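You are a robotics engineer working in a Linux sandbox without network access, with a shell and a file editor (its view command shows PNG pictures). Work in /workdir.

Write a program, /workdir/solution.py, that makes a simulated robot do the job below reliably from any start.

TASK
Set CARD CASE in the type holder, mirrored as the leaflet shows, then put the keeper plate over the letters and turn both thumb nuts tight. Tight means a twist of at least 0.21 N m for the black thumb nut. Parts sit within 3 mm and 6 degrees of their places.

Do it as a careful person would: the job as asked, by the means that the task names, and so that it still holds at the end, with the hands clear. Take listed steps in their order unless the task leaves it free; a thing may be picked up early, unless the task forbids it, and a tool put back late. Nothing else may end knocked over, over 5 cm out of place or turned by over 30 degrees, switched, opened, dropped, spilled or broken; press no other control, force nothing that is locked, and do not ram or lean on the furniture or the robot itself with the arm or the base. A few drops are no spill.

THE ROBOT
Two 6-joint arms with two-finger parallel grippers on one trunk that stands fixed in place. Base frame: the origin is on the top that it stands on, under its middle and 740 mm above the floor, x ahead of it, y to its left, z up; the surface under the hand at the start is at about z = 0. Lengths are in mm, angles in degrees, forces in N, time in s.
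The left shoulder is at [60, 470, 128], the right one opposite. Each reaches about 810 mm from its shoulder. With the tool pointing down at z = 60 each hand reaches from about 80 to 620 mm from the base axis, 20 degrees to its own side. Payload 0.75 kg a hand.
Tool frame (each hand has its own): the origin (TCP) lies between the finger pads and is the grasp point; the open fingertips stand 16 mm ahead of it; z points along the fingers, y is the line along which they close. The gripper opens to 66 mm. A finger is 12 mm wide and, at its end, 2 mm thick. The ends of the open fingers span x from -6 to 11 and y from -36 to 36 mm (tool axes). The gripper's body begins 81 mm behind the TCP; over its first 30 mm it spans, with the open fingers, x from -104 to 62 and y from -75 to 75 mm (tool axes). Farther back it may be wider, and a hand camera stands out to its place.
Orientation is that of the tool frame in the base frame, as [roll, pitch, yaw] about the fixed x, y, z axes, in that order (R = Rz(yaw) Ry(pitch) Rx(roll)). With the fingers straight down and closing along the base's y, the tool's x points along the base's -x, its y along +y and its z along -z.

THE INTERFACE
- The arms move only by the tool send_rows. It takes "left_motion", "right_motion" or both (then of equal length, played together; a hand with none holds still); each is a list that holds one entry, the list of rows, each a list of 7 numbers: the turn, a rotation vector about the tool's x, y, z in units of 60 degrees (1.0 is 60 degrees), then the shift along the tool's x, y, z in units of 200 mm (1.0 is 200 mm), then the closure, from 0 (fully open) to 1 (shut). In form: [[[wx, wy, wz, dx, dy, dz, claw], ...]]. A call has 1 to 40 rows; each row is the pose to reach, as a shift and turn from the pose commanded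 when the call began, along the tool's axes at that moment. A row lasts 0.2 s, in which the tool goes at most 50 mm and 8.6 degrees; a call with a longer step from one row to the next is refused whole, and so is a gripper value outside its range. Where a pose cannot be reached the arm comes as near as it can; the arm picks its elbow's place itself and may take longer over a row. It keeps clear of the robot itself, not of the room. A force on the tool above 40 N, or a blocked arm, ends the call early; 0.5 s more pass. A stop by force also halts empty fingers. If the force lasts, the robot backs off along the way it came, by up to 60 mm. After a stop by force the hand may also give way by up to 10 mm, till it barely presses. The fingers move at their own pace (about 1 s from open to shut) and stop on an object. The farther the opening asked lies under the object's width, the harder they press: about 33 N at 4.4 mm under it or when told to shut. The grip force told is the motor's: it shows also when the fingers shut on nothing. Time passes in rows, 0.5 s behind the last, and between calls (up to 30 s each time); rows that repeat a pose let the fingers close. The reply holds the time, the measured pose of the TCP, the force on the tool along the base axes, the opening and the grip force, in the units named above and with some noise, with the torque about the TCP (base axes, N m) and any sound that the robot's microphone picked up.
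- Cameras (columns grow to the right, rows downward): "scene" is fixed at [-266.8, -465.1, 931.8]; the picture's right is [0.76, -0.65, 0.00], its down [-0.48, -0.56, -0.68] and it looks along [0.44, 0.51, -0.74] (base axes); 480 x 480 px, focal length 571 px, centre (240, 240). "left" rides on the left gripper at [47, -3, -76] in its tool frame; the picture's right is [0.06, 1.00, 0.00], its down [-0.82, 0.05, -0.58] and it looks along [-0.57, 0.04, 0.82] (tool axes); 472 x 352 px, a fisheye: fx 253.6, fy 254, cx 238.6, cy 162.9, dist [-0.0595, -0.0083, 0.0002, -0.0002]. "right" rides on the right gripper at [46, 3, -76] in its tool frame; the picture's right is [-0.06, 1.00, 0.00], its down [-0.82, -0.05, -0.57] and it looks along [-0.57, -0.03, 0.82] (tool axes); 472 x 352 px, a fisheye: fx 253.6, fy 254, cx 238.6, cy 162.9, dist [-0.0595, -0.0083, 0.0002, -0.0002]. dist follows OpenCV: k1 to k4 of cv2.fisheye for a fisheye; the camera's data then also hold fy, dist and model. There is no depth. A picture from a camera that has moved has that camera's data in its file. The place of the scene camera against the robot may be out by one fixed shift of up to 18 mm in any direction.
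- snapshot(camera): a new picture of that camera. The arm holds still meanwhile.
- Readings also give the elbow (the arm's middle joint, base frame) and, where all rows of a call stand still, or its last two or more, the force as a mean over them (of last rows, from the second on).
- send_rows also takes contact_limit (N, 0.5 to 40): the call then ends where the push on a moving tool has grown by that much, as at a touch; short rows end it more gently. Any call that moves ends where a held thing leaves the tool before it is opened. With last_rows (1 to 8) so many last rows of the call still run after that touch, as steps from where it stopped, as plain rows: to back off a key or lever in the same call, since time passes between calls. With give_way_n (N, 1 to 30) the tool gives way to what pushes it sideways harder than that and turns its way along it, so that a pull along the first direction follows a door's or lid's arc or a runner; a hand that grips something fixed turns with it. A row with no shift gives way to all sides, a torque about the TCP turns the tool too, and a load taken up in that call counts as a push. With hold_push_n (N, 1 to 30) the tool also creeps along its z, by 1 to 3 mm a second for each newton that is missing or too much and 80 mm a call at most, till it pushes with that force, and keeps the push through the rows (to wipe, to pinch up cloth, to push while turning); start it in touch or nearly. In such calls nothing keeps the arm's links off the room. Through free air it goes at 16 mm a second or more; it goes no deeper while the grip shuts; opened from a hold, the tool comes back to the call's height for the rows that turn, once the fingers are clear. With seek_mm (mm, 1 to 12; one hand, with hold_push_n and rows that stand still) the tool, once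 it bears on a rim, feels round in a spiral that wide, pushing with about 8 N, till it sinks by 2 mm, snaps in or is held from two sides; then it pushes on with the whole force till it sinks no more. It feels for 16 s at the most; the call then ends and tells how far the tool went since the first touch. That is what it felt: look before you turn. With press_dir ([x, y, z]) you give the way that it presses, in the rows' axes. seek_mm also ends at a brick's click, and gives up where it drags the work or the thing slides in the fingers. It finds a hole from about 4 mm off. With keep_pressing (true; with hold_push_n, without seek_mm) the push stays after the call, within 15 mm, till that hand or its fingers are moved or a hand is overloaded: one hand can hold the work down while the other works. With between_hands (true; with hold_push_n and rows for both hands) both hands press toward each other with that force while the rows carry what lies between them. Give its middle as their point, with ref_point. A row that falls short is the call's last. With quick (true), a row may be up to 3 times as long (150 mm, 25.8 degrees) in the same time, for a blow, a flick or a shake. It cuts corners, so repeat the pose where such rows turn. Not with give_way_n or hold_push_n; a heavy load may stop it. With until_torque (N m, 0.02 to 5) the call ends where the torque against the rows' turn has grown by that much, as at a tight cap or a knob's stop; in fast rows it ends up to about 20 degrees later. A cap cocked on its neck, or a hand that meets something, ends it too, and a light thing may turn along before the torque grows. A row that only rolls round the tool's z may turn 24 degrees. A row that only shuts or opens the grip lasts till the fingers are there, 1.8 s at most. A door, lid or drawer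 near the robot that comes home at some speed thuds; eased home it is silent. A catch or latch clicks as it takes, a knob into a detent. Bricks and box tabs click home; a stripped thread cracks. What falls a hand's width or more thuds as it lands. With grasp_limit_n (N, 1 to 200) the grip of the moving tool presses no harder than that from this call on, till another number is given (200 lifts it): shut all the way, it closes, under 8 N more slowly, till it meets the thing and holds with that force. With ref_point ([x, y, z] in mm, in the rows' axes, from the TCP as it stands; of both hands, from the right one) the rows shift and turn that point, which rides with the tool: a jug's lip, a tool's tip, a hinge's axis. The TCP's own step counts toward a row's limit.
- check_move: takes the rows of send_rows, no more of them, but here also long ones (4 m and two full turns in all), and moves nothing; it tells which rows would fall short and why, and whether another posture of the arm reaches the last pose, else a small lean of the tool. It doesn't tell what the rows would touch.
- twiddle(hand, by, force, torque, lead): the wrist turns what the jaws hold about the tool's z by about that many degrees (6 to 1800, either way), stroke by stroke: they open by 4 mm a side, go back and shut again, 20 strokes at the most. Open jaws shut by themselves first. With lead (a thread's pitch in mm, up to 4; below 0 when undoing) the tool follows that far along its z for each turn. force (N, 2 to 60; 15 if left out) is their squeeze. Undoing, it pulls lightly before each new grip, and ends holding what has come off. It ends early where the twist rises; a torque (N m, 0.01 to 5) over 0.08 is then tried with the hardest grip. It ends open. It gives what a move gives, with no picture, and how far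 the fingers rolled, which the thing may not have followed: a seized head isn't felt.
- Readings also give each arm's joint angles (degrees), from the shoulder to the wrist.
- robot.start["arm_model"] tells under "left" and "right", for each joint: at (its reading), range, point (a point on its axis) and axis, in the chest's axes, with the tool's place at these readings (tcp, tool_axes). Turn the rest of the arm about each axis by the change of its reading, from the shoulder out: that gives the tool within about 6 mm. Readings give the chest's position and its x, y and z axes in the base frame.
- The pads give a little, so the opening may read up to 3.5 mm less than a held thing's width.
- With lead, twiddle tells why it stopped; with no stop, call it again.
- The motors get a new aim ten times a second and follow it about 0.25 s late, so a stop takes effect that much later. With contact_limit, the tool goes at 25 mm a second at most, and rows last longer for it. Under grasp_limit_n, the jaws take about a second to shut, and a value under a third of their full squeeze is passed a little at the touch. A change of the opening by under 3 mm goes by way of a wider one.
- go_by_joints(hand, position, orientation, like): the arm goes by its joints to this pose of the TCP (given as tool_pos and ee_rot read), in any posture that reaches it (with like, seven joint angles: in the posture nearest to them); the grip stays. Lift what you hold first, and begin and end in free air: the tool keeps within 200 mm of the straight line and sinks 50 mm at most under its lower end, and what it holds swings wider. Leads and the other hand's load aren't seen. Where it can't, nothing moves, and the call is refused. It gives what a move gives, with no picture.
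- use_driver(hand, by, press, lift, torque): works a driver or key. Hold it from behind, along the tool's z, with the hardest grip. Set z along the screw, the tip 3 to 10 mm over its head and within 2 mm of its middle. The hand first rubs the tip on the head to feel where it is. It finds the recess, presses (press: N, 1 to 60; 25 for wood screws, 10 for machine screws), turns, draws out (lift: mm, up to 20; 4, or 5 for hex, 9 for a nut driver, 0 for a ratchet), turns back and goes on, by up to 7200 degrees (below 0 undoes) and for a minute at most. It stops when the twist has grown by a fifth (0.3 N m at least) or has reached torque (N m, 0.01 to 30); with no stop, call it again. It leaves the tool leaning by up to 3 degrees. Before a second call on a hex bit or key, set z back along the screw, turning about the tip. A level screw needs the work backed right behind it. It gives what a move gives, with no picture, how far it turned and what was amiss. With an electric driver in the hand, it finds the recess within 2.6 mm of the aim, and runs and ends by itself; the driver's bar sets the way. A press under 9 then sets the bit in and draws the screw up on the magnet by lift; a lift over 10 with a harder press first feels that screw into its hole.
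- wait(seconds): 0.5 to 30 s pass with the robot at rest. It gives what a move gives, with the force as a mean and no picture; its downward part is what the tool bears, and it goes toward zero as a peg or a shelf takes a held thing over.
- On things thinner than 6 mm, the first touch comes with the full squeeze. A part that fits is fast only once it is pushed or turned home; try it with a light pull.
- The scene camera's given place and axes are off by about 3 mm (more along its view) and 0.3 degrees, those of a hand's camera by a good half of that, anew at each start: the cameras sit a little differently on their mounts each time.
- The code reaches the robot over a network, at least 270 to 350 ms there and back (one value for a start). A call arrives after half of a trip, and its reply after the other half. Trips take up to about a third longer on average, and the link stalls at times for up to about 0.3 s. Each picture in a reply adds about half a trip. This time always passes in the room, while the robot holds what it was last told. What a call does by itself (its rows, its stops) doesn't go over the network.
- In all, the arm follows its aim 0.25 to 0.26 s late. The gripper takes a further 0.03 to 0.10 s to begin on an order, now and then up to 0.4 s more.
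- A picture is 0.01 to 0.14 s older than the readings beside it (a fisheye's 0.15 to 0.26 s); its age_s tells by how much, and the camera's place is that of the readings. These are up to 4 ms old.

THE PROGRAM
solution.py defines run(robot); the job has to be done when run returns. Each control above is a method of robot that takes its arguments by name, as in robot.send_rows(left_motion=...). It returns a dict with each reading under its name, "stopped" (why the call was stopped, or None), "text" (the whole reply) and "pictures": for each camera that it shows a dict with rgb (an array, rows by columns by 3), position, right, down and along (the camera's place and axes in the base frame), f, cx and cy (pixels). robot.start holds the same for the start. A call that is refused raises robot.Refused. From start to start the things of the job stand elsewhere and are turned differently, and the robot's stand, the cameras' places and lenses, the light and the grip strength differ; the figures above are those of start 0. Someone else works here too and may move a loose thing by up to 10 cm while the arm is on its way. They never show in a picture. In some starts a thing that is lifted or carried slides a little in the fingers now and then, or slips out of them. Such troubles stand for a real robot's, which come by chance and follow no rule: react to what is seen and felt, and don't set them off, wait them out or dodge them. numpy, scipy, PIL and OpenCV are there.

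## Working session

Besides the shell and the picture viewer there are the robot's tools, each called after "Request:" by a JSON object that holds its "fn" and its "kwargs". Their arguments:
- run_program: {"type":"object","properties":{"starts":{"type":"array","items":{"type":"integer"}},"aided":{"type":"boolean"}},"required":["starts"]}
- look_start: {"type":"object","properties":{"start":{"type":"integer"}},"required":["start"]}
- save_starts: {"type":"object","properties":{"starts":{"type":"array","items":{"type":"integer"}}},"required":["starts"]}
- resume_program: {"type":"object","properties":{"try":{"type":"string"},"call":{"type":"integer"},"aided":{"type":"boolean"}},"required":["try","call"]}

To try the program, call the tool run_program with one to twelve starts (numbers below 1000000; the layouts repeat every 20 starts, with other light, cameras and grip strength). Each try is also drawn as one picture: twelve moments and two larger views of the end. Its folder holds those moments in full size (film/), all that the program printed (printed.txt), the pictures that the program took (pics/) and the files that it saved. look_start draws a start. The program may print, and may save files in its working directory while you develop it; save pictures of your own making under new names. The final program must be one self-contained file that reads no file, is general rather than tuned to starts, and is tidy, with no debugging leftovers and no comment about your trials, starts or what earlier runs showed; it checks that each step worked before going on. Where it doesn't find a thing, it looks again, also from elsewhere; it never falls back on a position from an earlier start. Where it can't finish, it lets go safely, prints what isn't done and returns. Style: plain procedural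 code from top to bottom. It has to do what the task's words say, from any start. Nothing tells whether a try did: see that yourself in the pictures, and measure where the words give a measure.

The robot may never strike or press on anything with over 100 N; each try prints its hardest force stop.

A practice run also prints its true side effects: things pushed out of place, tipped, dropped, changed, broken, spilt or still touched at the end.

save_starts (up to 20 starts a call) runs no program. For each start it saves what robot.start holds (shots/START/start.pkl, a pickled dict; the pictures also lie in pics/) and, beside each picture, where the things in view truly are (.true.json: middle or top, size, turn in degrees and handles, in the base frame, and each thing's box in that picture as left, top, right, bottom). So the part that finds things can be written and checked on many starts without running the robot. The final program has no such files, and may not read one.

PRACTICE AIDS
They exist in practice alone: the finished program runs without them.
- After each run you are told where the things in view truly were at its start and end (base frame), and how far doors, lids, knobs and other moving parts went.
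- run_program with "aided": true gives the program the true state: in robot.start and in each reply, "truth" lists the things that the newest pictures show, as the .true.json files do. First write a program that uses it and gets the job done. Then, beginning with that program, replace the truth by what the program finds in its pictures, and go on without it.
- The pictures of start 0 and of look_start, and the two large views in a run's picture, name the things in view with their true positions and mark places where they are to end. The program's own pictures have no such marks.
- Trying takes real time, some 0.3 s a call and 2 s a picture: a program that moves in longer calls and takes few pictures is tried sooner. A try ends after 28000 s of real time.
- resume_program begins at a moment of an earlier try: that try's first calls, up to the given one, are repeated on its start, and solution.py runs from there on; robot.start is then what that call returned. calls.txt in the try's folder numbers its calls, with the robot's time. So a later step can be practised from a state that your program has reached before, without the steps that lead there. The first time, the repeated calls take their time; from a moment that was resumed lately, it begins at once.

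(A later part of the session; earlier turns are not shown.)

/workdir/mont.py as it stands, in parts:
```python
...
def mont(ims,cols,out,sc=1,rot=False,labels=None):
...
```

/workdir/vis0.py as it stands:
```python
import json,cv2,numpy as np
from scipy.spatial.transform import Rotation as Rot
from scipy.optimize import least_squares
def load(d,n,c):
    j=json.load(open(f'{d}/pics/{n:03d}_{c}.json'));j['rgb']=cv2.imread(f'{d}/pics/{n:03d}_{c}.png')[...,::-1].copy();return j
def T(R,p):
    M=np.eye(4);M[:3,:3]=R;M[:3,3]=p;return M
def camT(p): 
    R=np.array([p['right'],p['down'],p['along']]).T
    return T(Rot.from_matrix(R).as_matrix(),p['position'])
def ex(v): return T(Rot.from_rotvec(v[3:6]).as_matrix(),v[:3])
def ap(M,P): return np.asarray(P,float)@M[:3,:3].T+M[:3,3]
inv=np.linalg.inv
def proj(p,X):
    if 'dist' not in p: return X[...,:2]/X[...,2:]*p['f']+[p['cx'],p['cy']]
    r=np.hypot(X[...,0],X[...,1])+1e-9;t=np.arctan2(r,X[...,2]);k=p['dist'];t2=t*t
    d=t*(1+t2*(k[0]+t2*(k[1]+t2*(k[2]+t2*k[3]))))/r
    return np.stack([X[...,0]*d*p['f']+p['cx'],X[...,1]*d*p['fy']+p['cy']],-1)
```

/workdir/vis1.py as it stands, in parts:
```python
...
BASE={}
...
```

View /workdir/start0/pics/000_scene.png

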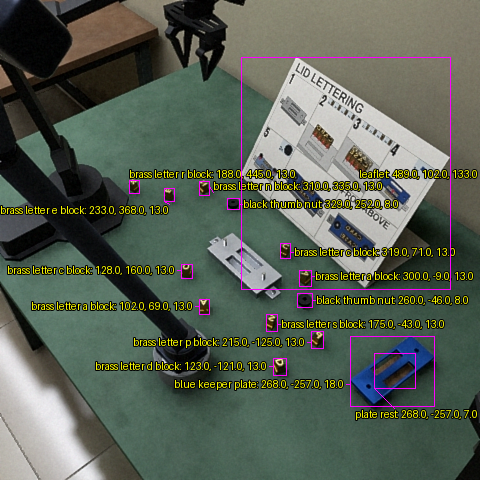

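```bash
cd /workdir && cat vis1.py && echo ------- && cat fing.py && echo ------ && cat gl0.py && echo ----- && cat mont.py && echo ---- && cat an5.py
```

```text
from vis0 import *
import pickle
from scipy import ndimage as ndi
def classes(p):
    if 'grey' in p: return p
    im=cv2.GaussianBlur(p['rgb'].astype(np.float32),(0,0),0.7)+4
    a=np.log(im[...,0]/im[...,1]);b=np.log(im[...,2]/im[...,1])
    m=(a+b<-0.3)&(a<-0.08)&(a>-0.8)&(b>-0.6)&(b<0.1)&(im[...,1]>30)
    a-=np.median(a[m]);b-=np.median(b[m]);v=im.max(-1)/np.median(im[...,1][m])
    p['a'],p['b'],p['v']=a,b,v
    p['grey']=(a>0.17)&(b>0.04)&(b<0.45)&(v>0.7)
    p['brass']=(a>0.18)&(a-b>0.42)&(v>0.18)
    p['blue']=(b>0.45)&(b-a>0.55)&(v>0.25)
    p['dark']=(v<0.6)&(a+b>0.28)&~p['brass']&~p['blue']
    p['lum']=p['rgb'].astype(np.float32).mean(-1)
    return p
def sample(im,uv):
    sh=uv.shape[:-1];uv=uv.reshape(sh[0],-1,2).astype(np.float32)
    o=cv2.remap(im,uv,None,cv2.INTER_LINEAR,borderMode=cv2.BORDER_CONSTANT)
    return o.reshape(sh+im.shape[2:])
def grid(half,step,z):
    x=np.arange(-half[0],half[0]+1e-6,step);y=np.arange(-half[1],half[1]+1e-6,step)
    X,Y=np.meshgrid(x,y);return np.stack([X,Y,X*0+z],-1)
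def rect(x0,x1,y0,y1,z,sign=1,gap=2.):
    out=[]
    for a,b,n in (((x1,y0),(x1,y1),(1,0)),((x0,y0),(x0,y1),(-1,0)),((x0,y1),(x1,y1),(0,1)),((x0,y0),(x1,y0),(0,-1))):
        L=np.hypot(b[0]-a[0],b[1]-a[1]);k={True:60,False:28}[L>100] if L>30 else 9
        for t in np.linspace(1.5/L,1-1.5/L,k): out.append([a[0]+(b[0]-a[0])*t,a[1]+(b[1]-a[1])*t,z,sign*n[0],sign*n[1],0])
    return np.array(out)
def holder_edges(g):
    W,L,H,sx,sw,l1,l2=g
    return np.vstack([rect(-W,W,-L,L,H),rect(sx-sw,sx+sw,-l1,l1,H,-1),rect(-sx-sw,-sx+sw,-l2,l2,H,-1)])
G=[34,78,18,15,10,32.7,30.5]
def find_edges(p,M,E,reach):
    uv=proj(p,ap(M,E[:,:3]));t=proj(p,ap(M,E[:,:3]+np.cross(E[:,3:],[0,0,1])*.1))-uv
    n=t[:,::-1]*[1,-1];n/=np.linalg.norm(n,axis=1)[:,None]
    n*=np.sign(((proj(p,ap(M,E[:,:3]+E[:,3:]*.1))-uv)*n).sum(1))[:,None]
    s=np.arange(-reach-2,reach+2.01,0.5)
    P=uv[:,None]+s[None,:,None]*n[:,None]
    pr=sample(p['lum'],P)
    g=-ndi.gaussian_filter1d(pr,1.5,axis=1,order=1)*2
    ins=sample(p['grey'].astype(np.float32),P-2.5*n[:,None])>.5
    pk=(g>np.roll(g,1,1))&(g>=np.roll(g,-1,1))&ins&(np.abs(s)<=reach)
    sc=np.where(pk,g*np.exp(-.5*(s/reach)**2),0);k=np.clip(sc.argmax(1),1,len(s)-2);i=np.arange(len(k))
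    d=s[k]+.25*(g[i,k+1]-g[i,k-1])/np.maximum(2*g[i,k]-g[i,k-1]-g[i,k+1],1e-6)
    H,W=p['lum'].shape
    good=(sc[i,k]>5)&(uv[:,1]>reach+3)&(uv[:,1]<H-5)&(np.hypot(uv[:,0]-p['cx'],uv[:,1]-p['cy'])<230)
    return uv+d[:,None]*n,n,good
def coarse(p,M):
    best=None
    for yaw in np.radians(np.arange(-8,9,2)):
        N=M@ex(np.array([0,0,0,0,0,yaw]));g=grid((90,135),1.5,18)
        uv=proj(p,ap(N,g));im=sample((p['grey']*1.0-(p['a']<.12)).astype(np.float32),uv)
        t=grid((45,90),1.5,0);t=np.where((abs(t[...,0])<34)&(abs(t[...,1])<78),1,-1).astype(np.float32)
        r=cv2.matchTemplate(im,t,cv2.TM_CCORR);_,v,_,l=cv2.minMaxLoc(r)
        if best is None or v>best[0]:best=(v,N@ex(np.array([l[0]*1.5-45,l[1]*1.5-45,0,0,0,0])))
    return best[1]
def fit(p,M0,E,reaches=(10,8,6,4,3,2,2)):
    x=np.zeros(6);sig=np.array([10,10,8,.06,.06,.06])
    for reach in reaches:
        q,n,good=find_edges(p,M0@ex(x),E,reach)
        f=lambda x:((proj(p,ap(M0@ex(x),E[good,:3]))-q[good])*n[good]).sum(1)
        r=f(x);J=np.array([f(x+np.eye(6)[k]*sig*1e-3)-r for k in range(6)]).T*1e3;d=np.zeros(6)
        for it in range(6):
            w=1/(1+((r+J@d)/(reach*reach/12))**2)/(reach*reach/6)**2
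            d=-np.linalg.solve((J.T*w)@J+np.eye(6),(J.T*w)@r+x/sig)
        x=x+d*sig
    return M0@ex(x),q,n,good,f(x)
def draw(p,M,E,good=None,sc=2):
    im=cv2.resize(p['rgb'][...,::-1],None,fx=sc,fy=sc,interpolation=cv2.INTER_CUBIC)
    for k,u in enumerate(proj(p,ap(M,E[:,:3]))):
        cv2.circle(im,tuple(np.round((u+.5)*sc-.5).astype(int).tolist()),1 if sc>2 else 0,(0,0,255) if good is None or good[k] else (255,0,0),-1)
    return im
BASE={}
for s in range(20):
    for t in json.load(open(f'/workdir/shots/{s}/pics/000_scene.true.json'))['things']:
        if ' n ' in t['name']:BASE[s]=np.array(t['centre'])-[81,235,13]
        if ' p ' in t['name']:BASE[s]=np.array(t['centre'])-[-14,-225,13]
-------
from vis1 import *
from lib0 import pose
from mont import mont
np.set_printoptions(suppress=True,linewidth=200,precision=2)
D=[]
for s in range(20):
    d=pickle.load(open(f'shots/{s}/start.pkl','rb'))
    for h in('left','right'):
        p=d['pictures'][h];D.append((s*2+(h=='right'),p,inv(T(*pose(d,h)[::-1]))@camT(p),66))
for s in (0,8):
    for l in pickle.load(open(f'runs/006_start{s}/log.pkl','rb')):
        h=l[1]
        if l[0]=='claw' and l[3][h+'_gripper_width']>10: D.append((s*2+(h=='right'),l[2]['pictures'][h],D[s*2+(h=='right')][2],l[3][h+'_gripper_width']))
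def model(g,w):
    E=[]
    for sg in(1,-1):
        a=np.array([g[0],w/2+g[1],g[2]]);b=np.array([g[3],w/2+g[4],g[2]]);a2=np.array([g[5],w/2+g[6],-34]);b2=np.array([g[7],w/2+g[8],-24]);c=np.array([g[3],w/2+g[1],g[2]])
        for u,v,n,k in((a,a2,(-1,-1,0),20),(a,c,(0,-1,0),5),(b,b2,(1,0,.3),20)):
            for t in np.linspace(0,1,k+2)[1:-1]:E.append(np.r_[u+(v-u)*t,(v-u)/np.linalg.norm(v-u),n]*np.tile([1,sg,1],3))
    return np.array(E)
def find(p,M,E,reach):
    uv=proj(p,ap(M,E[:,:3]));t=proj(p,ap(M,E[:,:3]+E[:,3:6]*.1))-uv
    n=t[:,::-1]*[1,-1];n/=np.linalg.norm(n,axis=1)[:,None]
    n*=np.sign(((proj(p,ap(M,E[:,:3]+E[:,6:]*.1))-uv)*n).sum(1))[:,None]
    s=np.arange(-reach-2,reach+2.01,0.5);P=uv[:,None]+s[None,:,None]*n[:,None]
    g=ndi.gaussian_filter1d(sample(p['rgb'].astype(np.float32).mean(-1),P),1.5,axis=1,order=1)*2
    k=np.clip(g.argmax(1),1,len(s)-2);i=np.arange(len(k))
    d=s[k]+.25*(g[i,k+1]-g[i,k-1])/np.maximum(2*g[i,k]-g[i,k-1]-g[i,k+1],1e-3)
    return uv+np.clip(d,-reach,reach)[:,None]*n,n
g=np.array([-6,0,16,6,.5,-18,1,16,14.]);t=np.zeros((40,3))
for reach in(14,8,4,3):
    Ms=lambda t:[inv(T(np.eye(3),t[k])@X) for k,p,X,w in D]
    F=[find(p,M,model(g,w),reach) for (k,p,X,w),M in zip(D,Ms(t))]
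    def res(x):
        mm={w:model(x[:9],w) for w in set(d[3] for d in D)}
        return np.concatenate([((proj(p,ap(M,mm[w][:,:3]))-q)*n).sum(1) for (k,p,X,w),M,(q,n) in zip(D,Ms(x[9:].reshape(-1,3)),F)]+[x[9:]*.2,x[9:].reshape(-1,3).sum(0)])
    s=least_squares(res,np.r_[g,t.ravel()],loss='soft_l1',max_nfev=15);g=s.x[:9];t=s.x[9:].reshape(-1,3)
    print(g,np.median(abs(s.fun)),t.std(0))
for k in(14,15,6,7,30,0):print(k,t[k],D[k][2][:3,:3].T@t[k])
print(abs(t).max(0))
------
from vis1 import *
from mont import mont
def rays(p,uv):
    uv=np.asarray(uv,float);x=(uv-[p['cx'],p['cy']])/[p['f'],p.get('fy',p['f'])]
    r=np.linalg.norm(x,axis=-1,keepdims=True)+1e-9;t=r.copy();k=p['dist']
    for i in range(8):t2=t*t;t=r/(1+t2*(k[0]+t2*(k[1]+t2*(k[2]+t2*k[3]))))
    return np.concatenate([x/r*np.sin(t),np.cos(t)],-1)
if __name__=='__main__':
  L=pickle.load(open(f'runs/006_start8/log.pkl','rb'))+pickle.load(open(f'runs/006_start0/log.pkl','rb'))
  L=[l for l in L if isinstance(l[0],dict) and 'plate' not in l[0]['name']]
  ims=[];out=[]
  for i in (1,4,7,10,16,46,22,64,0,3,6,9,12,13,15,18,20,21,30,31,33,34,36,37,51,52,54,56,57,58,63):
    l=L[i];t=l[0];p=classes(l[2]['pictures'][l[1]]);C=camT(p)
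    m=(p['a']>.15)&(p['b']<0)&(p['v']>.9);m[:,:180]=0;m[:,300:]=0;m[:70]=0;m[190 if i not in(6,) else 140:]=0
    m&=p['lum']>.8*np.percentile(p['lum'][m],90)
    v,u=np.nonzero(m);d=C[:3,:3]@rays(p,[(np.percentile(u,3)+np.percentile(u,97))/2,(np.percentile(v,3)+np.percentile(v,97))/2]);X=C[:3,3]+d*(26.5-C[2,3])/d[2]
    M=inv(C)@ex(np.array([X[0],X[1],0,0,0,np.radians(t['yaw'])]))
    out.append((t['name'][13],p,M))
    im=sample(p['rgb'],proj(p,ap(M,grid((12,12),.0625,26.5))))[::-1,:,::-1].copy()
    for k in range(-10,11,2):
        for j in range(-10,11,2): cv2.circle(im,(192+k*16,192+j*16),2 if k*j==0 else 1,(0,0,255),-1)
    ims.append(im)
  mont(ims[:8],4,'v/a.png');pickle.dump(out,open('gl.pkl','wb'))
  g=lambda l:(255*(l[2]['pictures'][l[1]]['rgb'][45:145,180:290,::-1]/255.)**.55).astype(np.uint8)
  mont([g(L[i]) for i in (20,56,29)],3,'v/b.png',5,True)
-----
import sys,glob,cv2,numpy as np
def mont(ims,cols,out,sc=1,rot=False,labels=None):
    o=[]
    H=max(i.shape[0] for i in ims);W=max(i.shape[1] for i in ims)
    for k,im in enumerate(ims):
        if im.ndim==2: im=cv2.cvtColor(im,cv2.COLOR_GRAY2BGR)
        if rot: im=im[::-1,::-1]
        c=np.zeros((H,W,3),np.uint8);c[:im.shape[0],:im.shape[1]]=im
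        c=cv2.resize(c,None,fx=sc,fy=sc,interpolation=cv2.INTER_CUBIC if sc>=1 else cv2.INTER_AREA)
        if labels: cv2.putText(c,str(labels[k]),(3,13),0,0.45,(0,255,255),1)
        o.append(c)
    while len(o)%cols:o.append(o[0]*0)
    cv2.imwrite(out,np.vstack([np.hstack(o[i:i+cols]) for i in range(0,len(o),cols)]))
if __name__=='__main__':
    d,out,cols,sc,rot=sys.argv[1:6]
    fs=[f for n in sys.argv[6:] for f in sorted(glob.glob(f'{d}/pics/{int(n):03d}_*.png'))]
    mont([cv2.imread(f) for f in fs],int(cols),out,float(sc),int(rot),[f.split('/')[-1] for f in fs])
----
import pickle,sys,glob
from kin0 import *
np.set_printoptions(suppress=True,linewidth=200,precision=2)
for f in glob.glob(f'runs/{sys.argv[1]}_*/rec.pkl'):
    o=pickle.load(open(f,'rb'));print(f,'db',np.degrees(o['db']),'mid',np.degrees(o['mid']))
    for k in o:
        if k in('db','mid','ff'):continue
        print(k,np.degrees(np.std([m-q for q,m in o[k]],0)),np.std([fk('left',m)[0]-fk('left',q)[0] for q,m in o[k]],0),np.mean([fk('left',m)[0]-fk('left',q)[0] for q,m in o[k]],0))
    for it in range(4 if 'ff' in o else 0): print('ff',it,np.sqrt(np.mean([(fk('left',m[it])[0]-fk('left',q)[0])**2 for q,m in o['ff']],0)))
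```

```bash
cd /workdir && python3 -c "
import json
j=json.load(open('shots/0/pics/000_scene.true.json'))
print(json.dumps(j)[:2500])
"; ls shots/0 shots/0/pics; ls runs; ls v
```

```text
{"time_s": 0.0, "things": [{"name": "brass letter c block", "centre": [128.0, 160.0, 13.0], "size": [16.0, 19.0, 26.0], "yaw": -141.0, "tilt": 0, "foot_top_z": [0.0, 27.0], "box": [181, 264, 192, 278]}, {"name": "brass letter a block", "centre": [102.0, 69.0, 13.0], "size": [17.0, 19.0, 26.0], "yaw": 142.0, "tilt": 0, "foot_top_z": [0.0, 27.0], "box": [199, 299, 209, 314]}, {"name": "brass letter r block", "centre": [188.0, 445.0, 13.0], "size": [15.0, 19.0, 26.0], "yaw": 13.0, "tilt": 0, "foot_top_z": [0.0, 27.0], "box": [129, 180, 139, 193]}, {"name": "brass letter d block", "centre": [123.0, -121.0, 13.0], "size": [16.0, 19.0, 26.0], "yaw": 70.0, "tilt": 0, "foot_top_z": [0.0, 27.0], "box": [273, 358, 286, 375]}, {"name": "brass letter c block", "centre": [319.0, 71.0, 13.0], "size": [16.0, 19.0, 26.0], "yaw": 107.0, "tilt": 0, "foot_top_z": [0.0, 27.0], "box": [280, 243, 290, 258]}, {"name": "brass letter a block", "centre": [300.0, -9.0, 13.0], "size": [17.0, 19.0, 26.0], "yaw": -175.0, "tilt": 0, "foot_top_z": [0.0, 27.0], "box": [299, 270, 311, 286]}, {"name": "brass letter s block", "centre": [175.0, -43.0, 13.0], "size": [14.0, 19.0, 26.0], "yaw": -72.0, "tilt": 0, "foot_top_z": [0.0, 27.0], "box": [266, 314, 277, 331]}, {"name": "brass letter e block", "centre": [233.0, 368.0, 13.0], "size": [13.0, 19.0, 26.0], "yaw": -156.0, "tilt": 0, "foot_top_z": [0.0, 27.0], "box": [164, 188, 174, 201]}, {"name": "blue keeper plate", "centre": [268.0, -257.0, 18.0], "size": [152.0, 56.0, 8.0], "yaw": -4.0, "tilt": 0, "foot_top_z": [14.0, 22.0], "box": [350, 336, 434, 406]}, {"name": "black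 thumb nut", "centre": [260.0, -46.0, 8.0], "size": [28.0, 28.0, 15.0], "yaw": -177.0, "tilt": 0, "foot_top_z": [0.0, 15.0], "box": [297, 293, 312, 307]}, {"name": "black thumb nut", "centre": [329.0, 252.0, 8.0], "size": [28.0, 28.0, 15.0], "yaw": 96.0, "tilt": 0, "foot_top_z": [0.0, 15.0], "box": [227, 198, 239, 209]}, {"name": "brass letter n block", "centre": [310.0, 335.0, 13.0], "size": [17.0, 19.0, 26.0], "yaw": -94.0, "tilt": 0, "foot_top_z": [0.0, 27.0], "box": [199, 181, 209, 195]}, {"name": "plate rest", "centre": [268.0, -257.0, 7.0], "size": [40.0, 94.0, 14.0], "yaw": -95.0, "tilt": 0, "foot_top_z": [0.0, 14.0], "box": [374, 353, 415, 388]}, {"name": "leaflet", "centre": [489.0, 102.0, 133.0], "size": [420.0, 193.0, 265.0], "yaw": -94.0, "tilt": 0, "foot_top_z": [0.0, 265.0], "box": [241, 57, 450, 289]}, {"name": "brass letter p block", "centre": [215.0, -125.0
shots/0:
pics
start.pkl

shots/0/pics:
000_left.json
000_left.png
000_left.true.json
000_right.json
000_right.png
000_right.true.json
000_scene.json
000_scene.png
000_scene.true.json
002_start1
003_start0
004_start0
005_start15
005_start3
005_start7
006_start0
006_start8
007_start0
008_start0
008_start13
008_start4
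009_start0
009_start4
a.png
b.png
m0.png
m1.png
```

```bash
cd /workdir && python3 -c "
import pickle,numpy as np
from mont import mont
L=pickle.load(open('runs/006_start0/log.pkl','rb'))
print([(i,l[0]['name'][-9:] if isinstance(l[0],dict) else l[0],l[1][0]) for i,l in enumerate(L)])
H=pickle.load(open('runs/005_start7/log.pkl','rb'))
print([(i,l[0],l[1][0],np.round(l[4][0]).tolist() if l[4] else 0) for i,l in enumerate(H)])
g=lambda l:l[2]['pictures'][l[1]]['rgb'][...,::-1]
sel=[0,1,2]+[i for i,l in enumerate(L) if isinstance(l[0],dict) and 'plate' in l[0]['name']][:2]+[i for i,l in enumerate(L) if isinstance(l[0],dict) and 'nut' in l[0]['name']][1:2]+[i for i,l in enumerate(L) if l[0]=='grip'][:1]
mont([g(L[i]) for i in sel]+[g(H[i]) for i in (1,5)],3,'v/a.png')
"
```

```text
[(0, 'r c block', 'l'), (1, 'r c block', 'l'), (2, 'r c block', 'l'), (3, 'r r block', 'l'), (4, 'r r block', 'l'), (5, 'r r block', 'l'), (6, 'r c block', 'l'), (7, 'r c block', 'l'), (8, 'r c block', 'l'), (9, 'r e block', 'l'), (10, 'r e block', 'l'), (11, 'r e block', 'l'), (12, 'thumb nut', 'l'), (13, 'thumb nut', 'l'), (14, 'thumb nut', 'l'), (15, 'r n block', 'l'), (16, 'r n block', 'l'), (17, 'r n block', 'l'), (18, 'claw', 'l'), (19, 'claw', 'l'), (20, 'claw', 'l'), (21, 'claw', 'l'), (22, 'claw', 'l'), (23, 'claw', 'l'), (24, 'r d block', 'r'), (25, 'r d block', 'r'), (26, 'r d block', 'r'), (27, 'r a block', 'r'), (28, 'r a block', 'r'), (29, 'r a block', 'r'), (30, 'r s block', 'r'), (31, 'r s block', 'r'), (32, 'r s block', 'r'), (33, 'per plate', 'r'), (34, 'per plate', 'r'), (35, 'per plate', 'r'), (36, 'per plate', 'r'), (37, 'per plate', 'r'), (38, 'per plate', 'r'), (39, 'per plate', 'r'), (40, 'thumb nut', 'r'), (41, 'thumb nut', 'r'), (42, 'thumb nut', 'r'), (43, 'r p block',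 'r'), (44, 'r p block', 'r'), (45, 'r p block', 'r'), (46, 'claw', 'r'), (47, 'claw', 'r'), (48, 'claw', 'r'), (49, 'claw', 'r'), (50, 'claw', 'r'), (51, 'claw', 'r'), (52, 'grip', 'l'), (53, 'grip', 'l')]
[(0, 'holder', 'l', [237.0, 55.0, 77.0]), (1, 'holder', 'l', [196.0, 44.0, 109.0]), (2, 'holder', 'l', [244.0, 86.0, 96.0]), (3, 'holder', 'l', [223.0, 78.0, 96.0]), (4, 'holder', 'l', [239.0, 132.0, 133.0]), (5, 'holder', 'l', [225.0, 97.0, 113.0]), (6, 'holder', 'l', [224.0, 32.0, 134.0]), (7, 'holder', 'l', [215.0, 29.0, 147.0]), (8, 'holder', 'l', [236.0, 66.0, 77.0]), (9, 'holder', 'l', [261.0, 57.0, 93.0]), (10, 'holder', 'l', [228.0, 85.0, 87.0]), (11, 'holder', 'l', [204.0, 53.0, 75.0]), (12, 'holder', 'l', [226.0, 47.0, 129.0]), (13, 'holder', 'l', [228.0, 56.0, 101.0]), (14, 'holder', 'l', [208.0, 71.0, 80.0]), (15, 'holder', 'l', [189.0, 61.0, 107.0]), (16, 'holder', 'l', [239.0, 22.0, 102.0]), (17, 'holder', 'l', [253.0, 37.0, 99.0]), (18, 'holder', 'l', [255.0, 50.0, 132.0]), (19, 'holder', 'l', [204.0, 24.0, 112.0]), (20, 'holder', 'l', [218.0, 18.0, 133.0]), (21, 'holder', 'l', [219.0, 26.0, 139.0]), (22, 'holder', 'l', [216.0, 97.0, 138.0]), (23, 'holder', 'l', [235.0, 55.0, 98.0]), (24, 'holder', 'r', [238.0, 23.0, 143.0]), (25, 'holder', 'r', [227.0, 31.0, 97.0]), (26, 'holder', 'r', [195.0, 22.0, 118.0]), (27, 'holder', 'r', [202.0, 26.0, 129.0]), (28, 'holder', 'r', [228.0, 14.0, 115.0]), (29, 'holder', 'r', [187.0, 43.0, 120.0]), (30, 'holder', 'r', [209.0, -27.0, 124.0]), (31, 'holder', 'r', [196.0, 36.0, 141.0]), (32, 'holder', 'r', [285.0, -40.0, 147.0]), (33, 'holder', 'r', [195.0, 47.0, 141.0]), (34, 'holder', 'r', [223.0, 50.0, 112.0]), (35, 'holder', 'r', [275.0, 15.0, 146.0]), (36, 'holder', 'r', [242.0, -4.0, 85.0]), (37, 'holder', 'r', [191.0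, 19.0, 78.0]), (38, 'holder', 'r', [213.0, -20.0, 137.0]), (39, 'holder', 'r', [192.0, 59.0, 114.0]), (40, 'holder', 'r', [233.0, 23.0, 122.0]), (41, 'holder', 'r', [208.0, 60.0, 122.0]), (42, 'holder', 'r', [211.0, 44.0, 107.0]), (43, 'holder', 'r', [208.0, 35.0, 121.0]), (44, 'holder', 'r', [218.0, 30.0, 91.0]), (45, 'holder', 'r', [210.0, 35.0, 88.0]), (46, 'holder', 'r', [197.0, -7.0, 129.0]), (47, 'holder', 'r', [243.0, 45.0, 128.0]), (48, '', 's', 0)]
```

View /workdir/v/a.png

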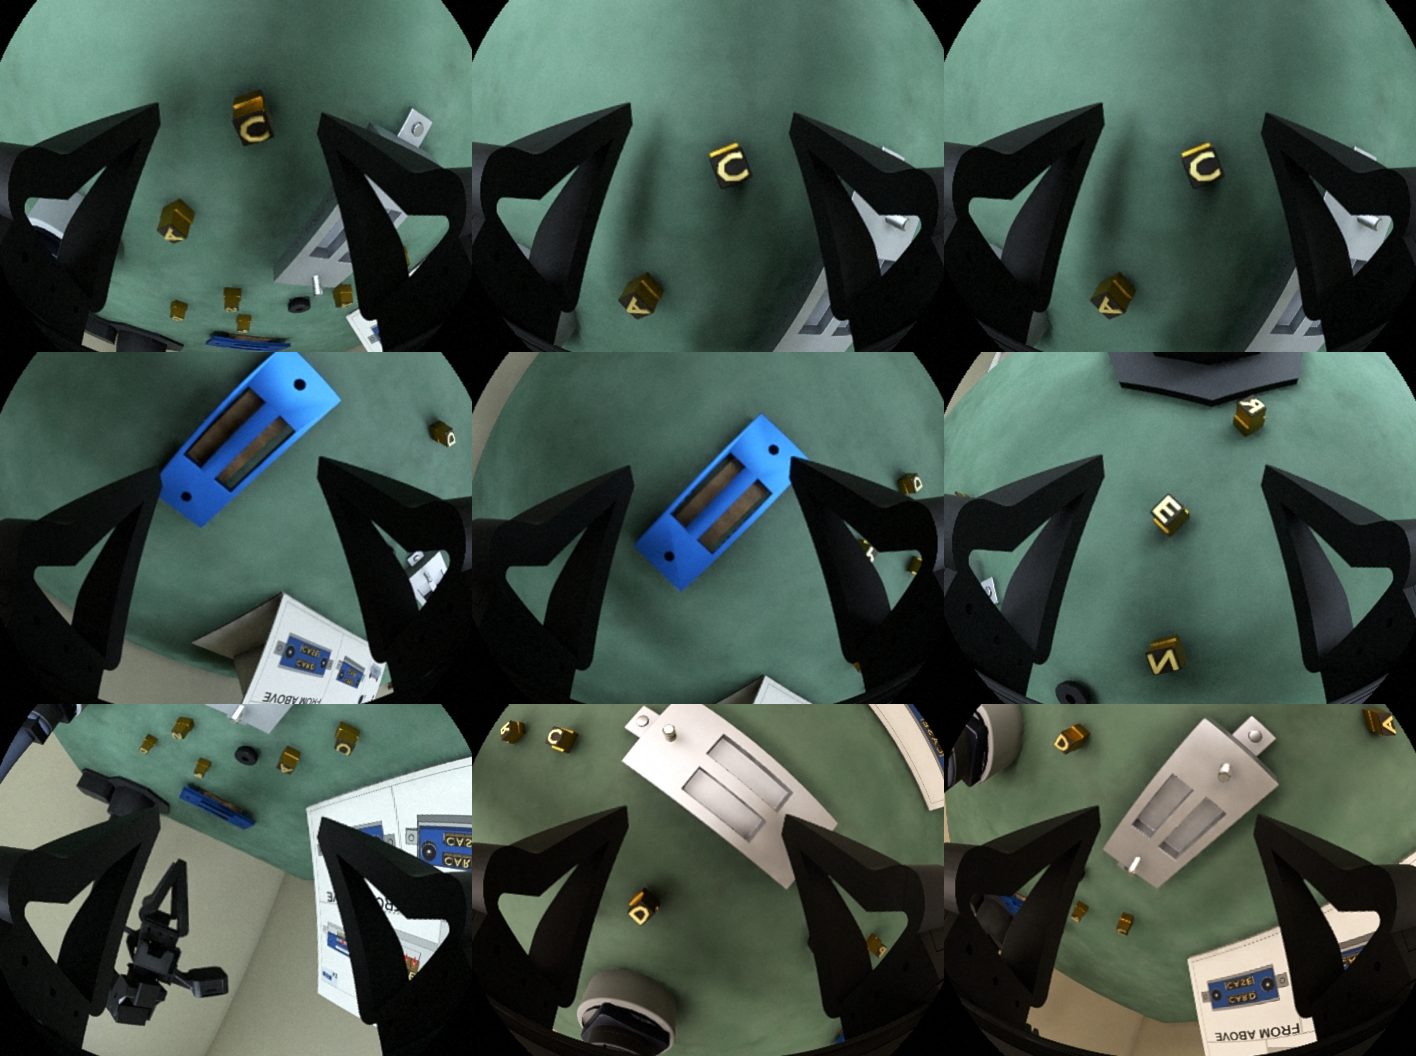

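```bash
cd /workdir && python3 -c "
from vis1 import *
import pickle
for s in range(20):
    th={t['name']:t for c in ('scene','left','right') for t in json.load(open(f'shots/{s}/pics/000_{c}.true.json'))['things']}
    l=th['leaflet'];d=pickle.load(open(f'shots/{s}/start.pkl','rb'))
    print(s,BASE[s][:2],l['centre'][:2],l['yaw'],'gap',l['centre'][0]-96-BASE[s][0],np.round(d['left_tool_pos']),np.round(d['right_tool_pos']),d['chest position'])
print([k for k in d])
L=pickle.load(open('runs/006_start0/log.pkl','rb'))
p=L[0][2]['pictures']['left'];print({k:v for k,v in p.items() if k!='rgb'});print({k:v for k,v in L[0][3].items() if k not in('truth','pictures')})
from mont import mont
g=lambda l:(255*(l[2]['pictures'][l[1]]['rgb'][...,::-1]/255.)**.6).astype(np.uint8)
mont([g(L[i]) for i in (18,20,21,23)],2,'v/a.png',labels=[L[i][3]['left_gripper_width'] for i in (18,20,21,23)])
"
```

```text
0 [229. 100.] [489.0, 102.0] -94.0 gap 164.0 [318. 343. 322.] [ 395. -470.  202.] [-0.0, 0.0, 128.0]
1 [279.  50.] [539.0, 78.0] -97.0 gap 164.0 [317. 154. 243.] [ 332. -116.  221.] [0.0, -0.1, 128.0]
2 [179. -50.] [492.0, -40.0] -88.0 gap 217.0 [326. 137. 222.] [ 320. -146.  221.] [-0.0, 0.1, 128.0]
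3 [329.   0.] [651.0, 17.0] -90.0 gap 226.0 [333. 116. 221.] [ 287. -207.  282.] [-0.1, -0.1, 128.1]
4 [329.   0.] [609.0, 21.0] -86.0 gap 184.0 [316. 157. 222.] [ 324. -138.  221.] [-0.2, -0.0, 128.0]
5 [329.   0.] [642.0, 74.0] -83.0 gap 217.0 [322. 146. 222.] [ 330. -120.  221.] [0.2, -0.1, 128.1]
6 [229. 100.] [544.0, 122.0] -95.0 gap 219.0 [290. 302. 342.] [349. -46. 219.] [-0.0, -0.0, 127.9]
7 [229.  50.] [504.0, 62.0] -95.0 gap 179.0 [368. 196. 222.] [342. -79. 220.] [0.0, 0.0, 128.0]
8 [279.  50.] [582.0, 124.0] -84.0 gap 207.0 [310. 171. 278.] [345. -66. 220.] [0.0, -0.1, 127.9]
9 [229.  50.] [533.0, 116.0] -85.0 gap 208.0 [305. 179. 261.] [347. -56. 220.] [-0.1, -0.1, 127.8]
10 [329. 100.] [642.0, 118.0] -84.0 gap 217.0 [442. 367. 222.] [279. -66. 258.] [-0.2, -0.1, 128.1]
11 [129.   0.] [408.0, -134.0] -80.0 gap 183.0 [288.  -1. 220.] [ 331. -431.  270.] [0.1, 0.1, 128.0]
12 [279. -50.] [573.0, -145.0] -86.0 gap 198.0 [350.  38. 220.] [ 301. -292.  342.] [-0.0, 0.1, 127.9]
13 [279.  50.] [589.0, -21.0] -87.0 gap 214.0 [305. 178. 268.] [ 333. -113.  221.] [0.1, 0.1, 127.9]
14 [229. 100.] [540.0, 78.0] -93.0 gap 215.0 [286. 210. 293.] [ 336. -102.  221.] [0.2, -0.0, 128.0]
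15 [129.   0.] [426.0, -49.0] -89.0 gap 201.0 [336. 106. 250.] [ 365. -203.  222.] [0.1, -0.1, 128.0]
16 [329. 100.] [621.0, 166.0] -80.0 gap 196.0 [382. 299. 261.] [284. -45. 247.] [-0.1, 0.0, 128.1]
17 [279.  50.] [576.0, -9.0] -92.0 gap 201.0 [372. 272. 222.] [338. -96. 221.] [0.0, -0.0, 128.0]
18 [329.   0.] [638.0, -12.0] -87.0 gap 213.0 [358. 216. 222.] [ 269. -103.  273.] [-0.0, -0.0, 128.0]Traceback (most recent call last):
  File "<string>", line 6, in <module>
    l=th['leaflet'];d=pickle.load(open(f'shots/{s}/start.pkl','rb'))
      ~~^^^^^^^^^^^
KeyError: 'leaflet'
```

View /workdir/v/a.png

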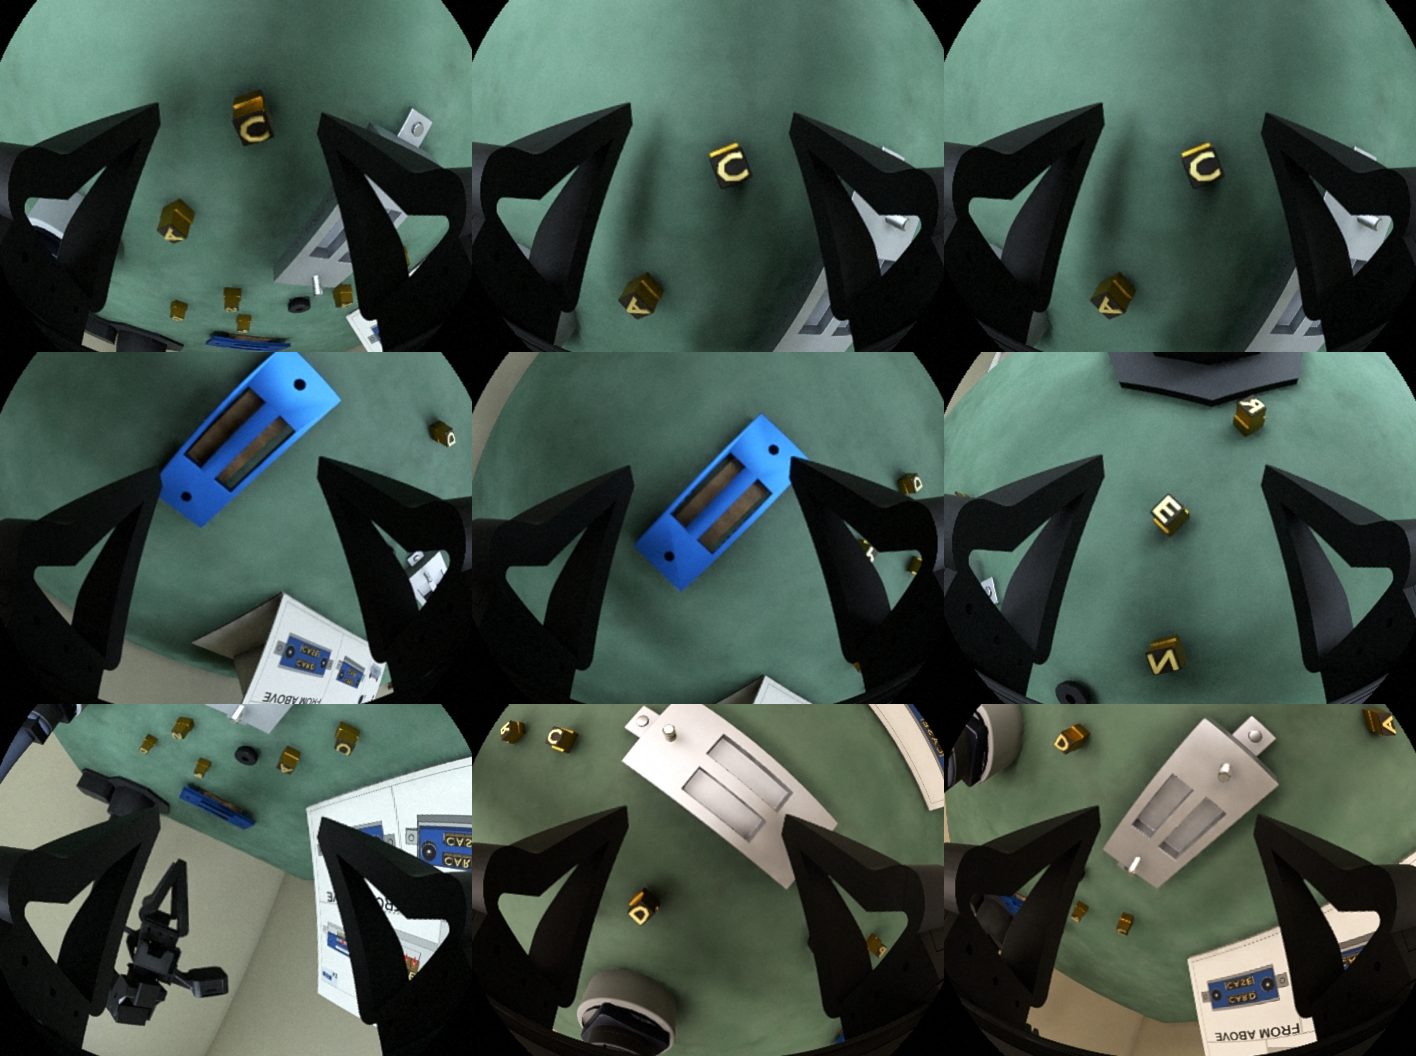

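```bash
cd /workdir && python3 -c "
from vis1 import *
import pickle
L=pickle.load(open('runs/006_start0/log.pkl','rb'))
p=L[0][2]['pictures']['left'];print({k:v for k,v in p.items() if k!='rgb'});print({k:v for k,v in L[0][3].items() if k not in('truth','pictures','text') and 'right' not in k})
from mont import mont
g=lambda l:(255*(l[2]['pictures'][l[1]]['rgb'][...,::-1]/255.)**.6).astype(np.uint8)
mont([g(L[i]) for i in (18,20,22)]+[cv2.resize(cv2.imread('shots/19/pics/000_scene.png'),(352,352))],2,'v/a.png',labels=[L[i][3]['left_gripper_width'] for i in (18,20,22,23)])
"
```

```text
{'position': array([114.1, 209.2, 127.5]), 'right': array([ 0.9627,  0.2707, -0.0014]), 'down': array([ 0.2231, -0.7907,  0.5701]), 'along': array([ 0.1532, -0.5491, -0.8215]), 'f': 253.6, 'cx': 238.6, 'cy': 162.9, 'fy': 254.0, 'dist': array([-0.0595, -0.0083,  0.0002, -0.0002]), 'model': 'fisheye', 'age_s': 0.197}
{'stopped': None, 'clock': 8.5, 'left_tool_pos': [125.3, 163.0, 51.4], 'left_ee_rot': [180.0, -0.4, 102.2], 'left_wrist_force': [1.4, -0.9, 2.9], 'left_mean force': [0.73, -0.88, 2.01], 'left_torque': [0.01, 0.02, -0.08], 'left_gripper_width': 66.0, 'left_grasp_force': 0.1, 'left_joint angles': [78.0, 2.2, 0.0, 123.4, 0.1, 54.8, 0.1], 'left_elbow': [75.0, 401.0, 425.9], "left joints allow a turn about the tool's z of": [170.0, -170.0], 'chest position': [-0.0, 0.0, 128.0], 'chest axes': [[1.0, 0.0, 0.0], [0.0, 1.0, 0.0], [0.0, 0.0, 1.0]]}
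```

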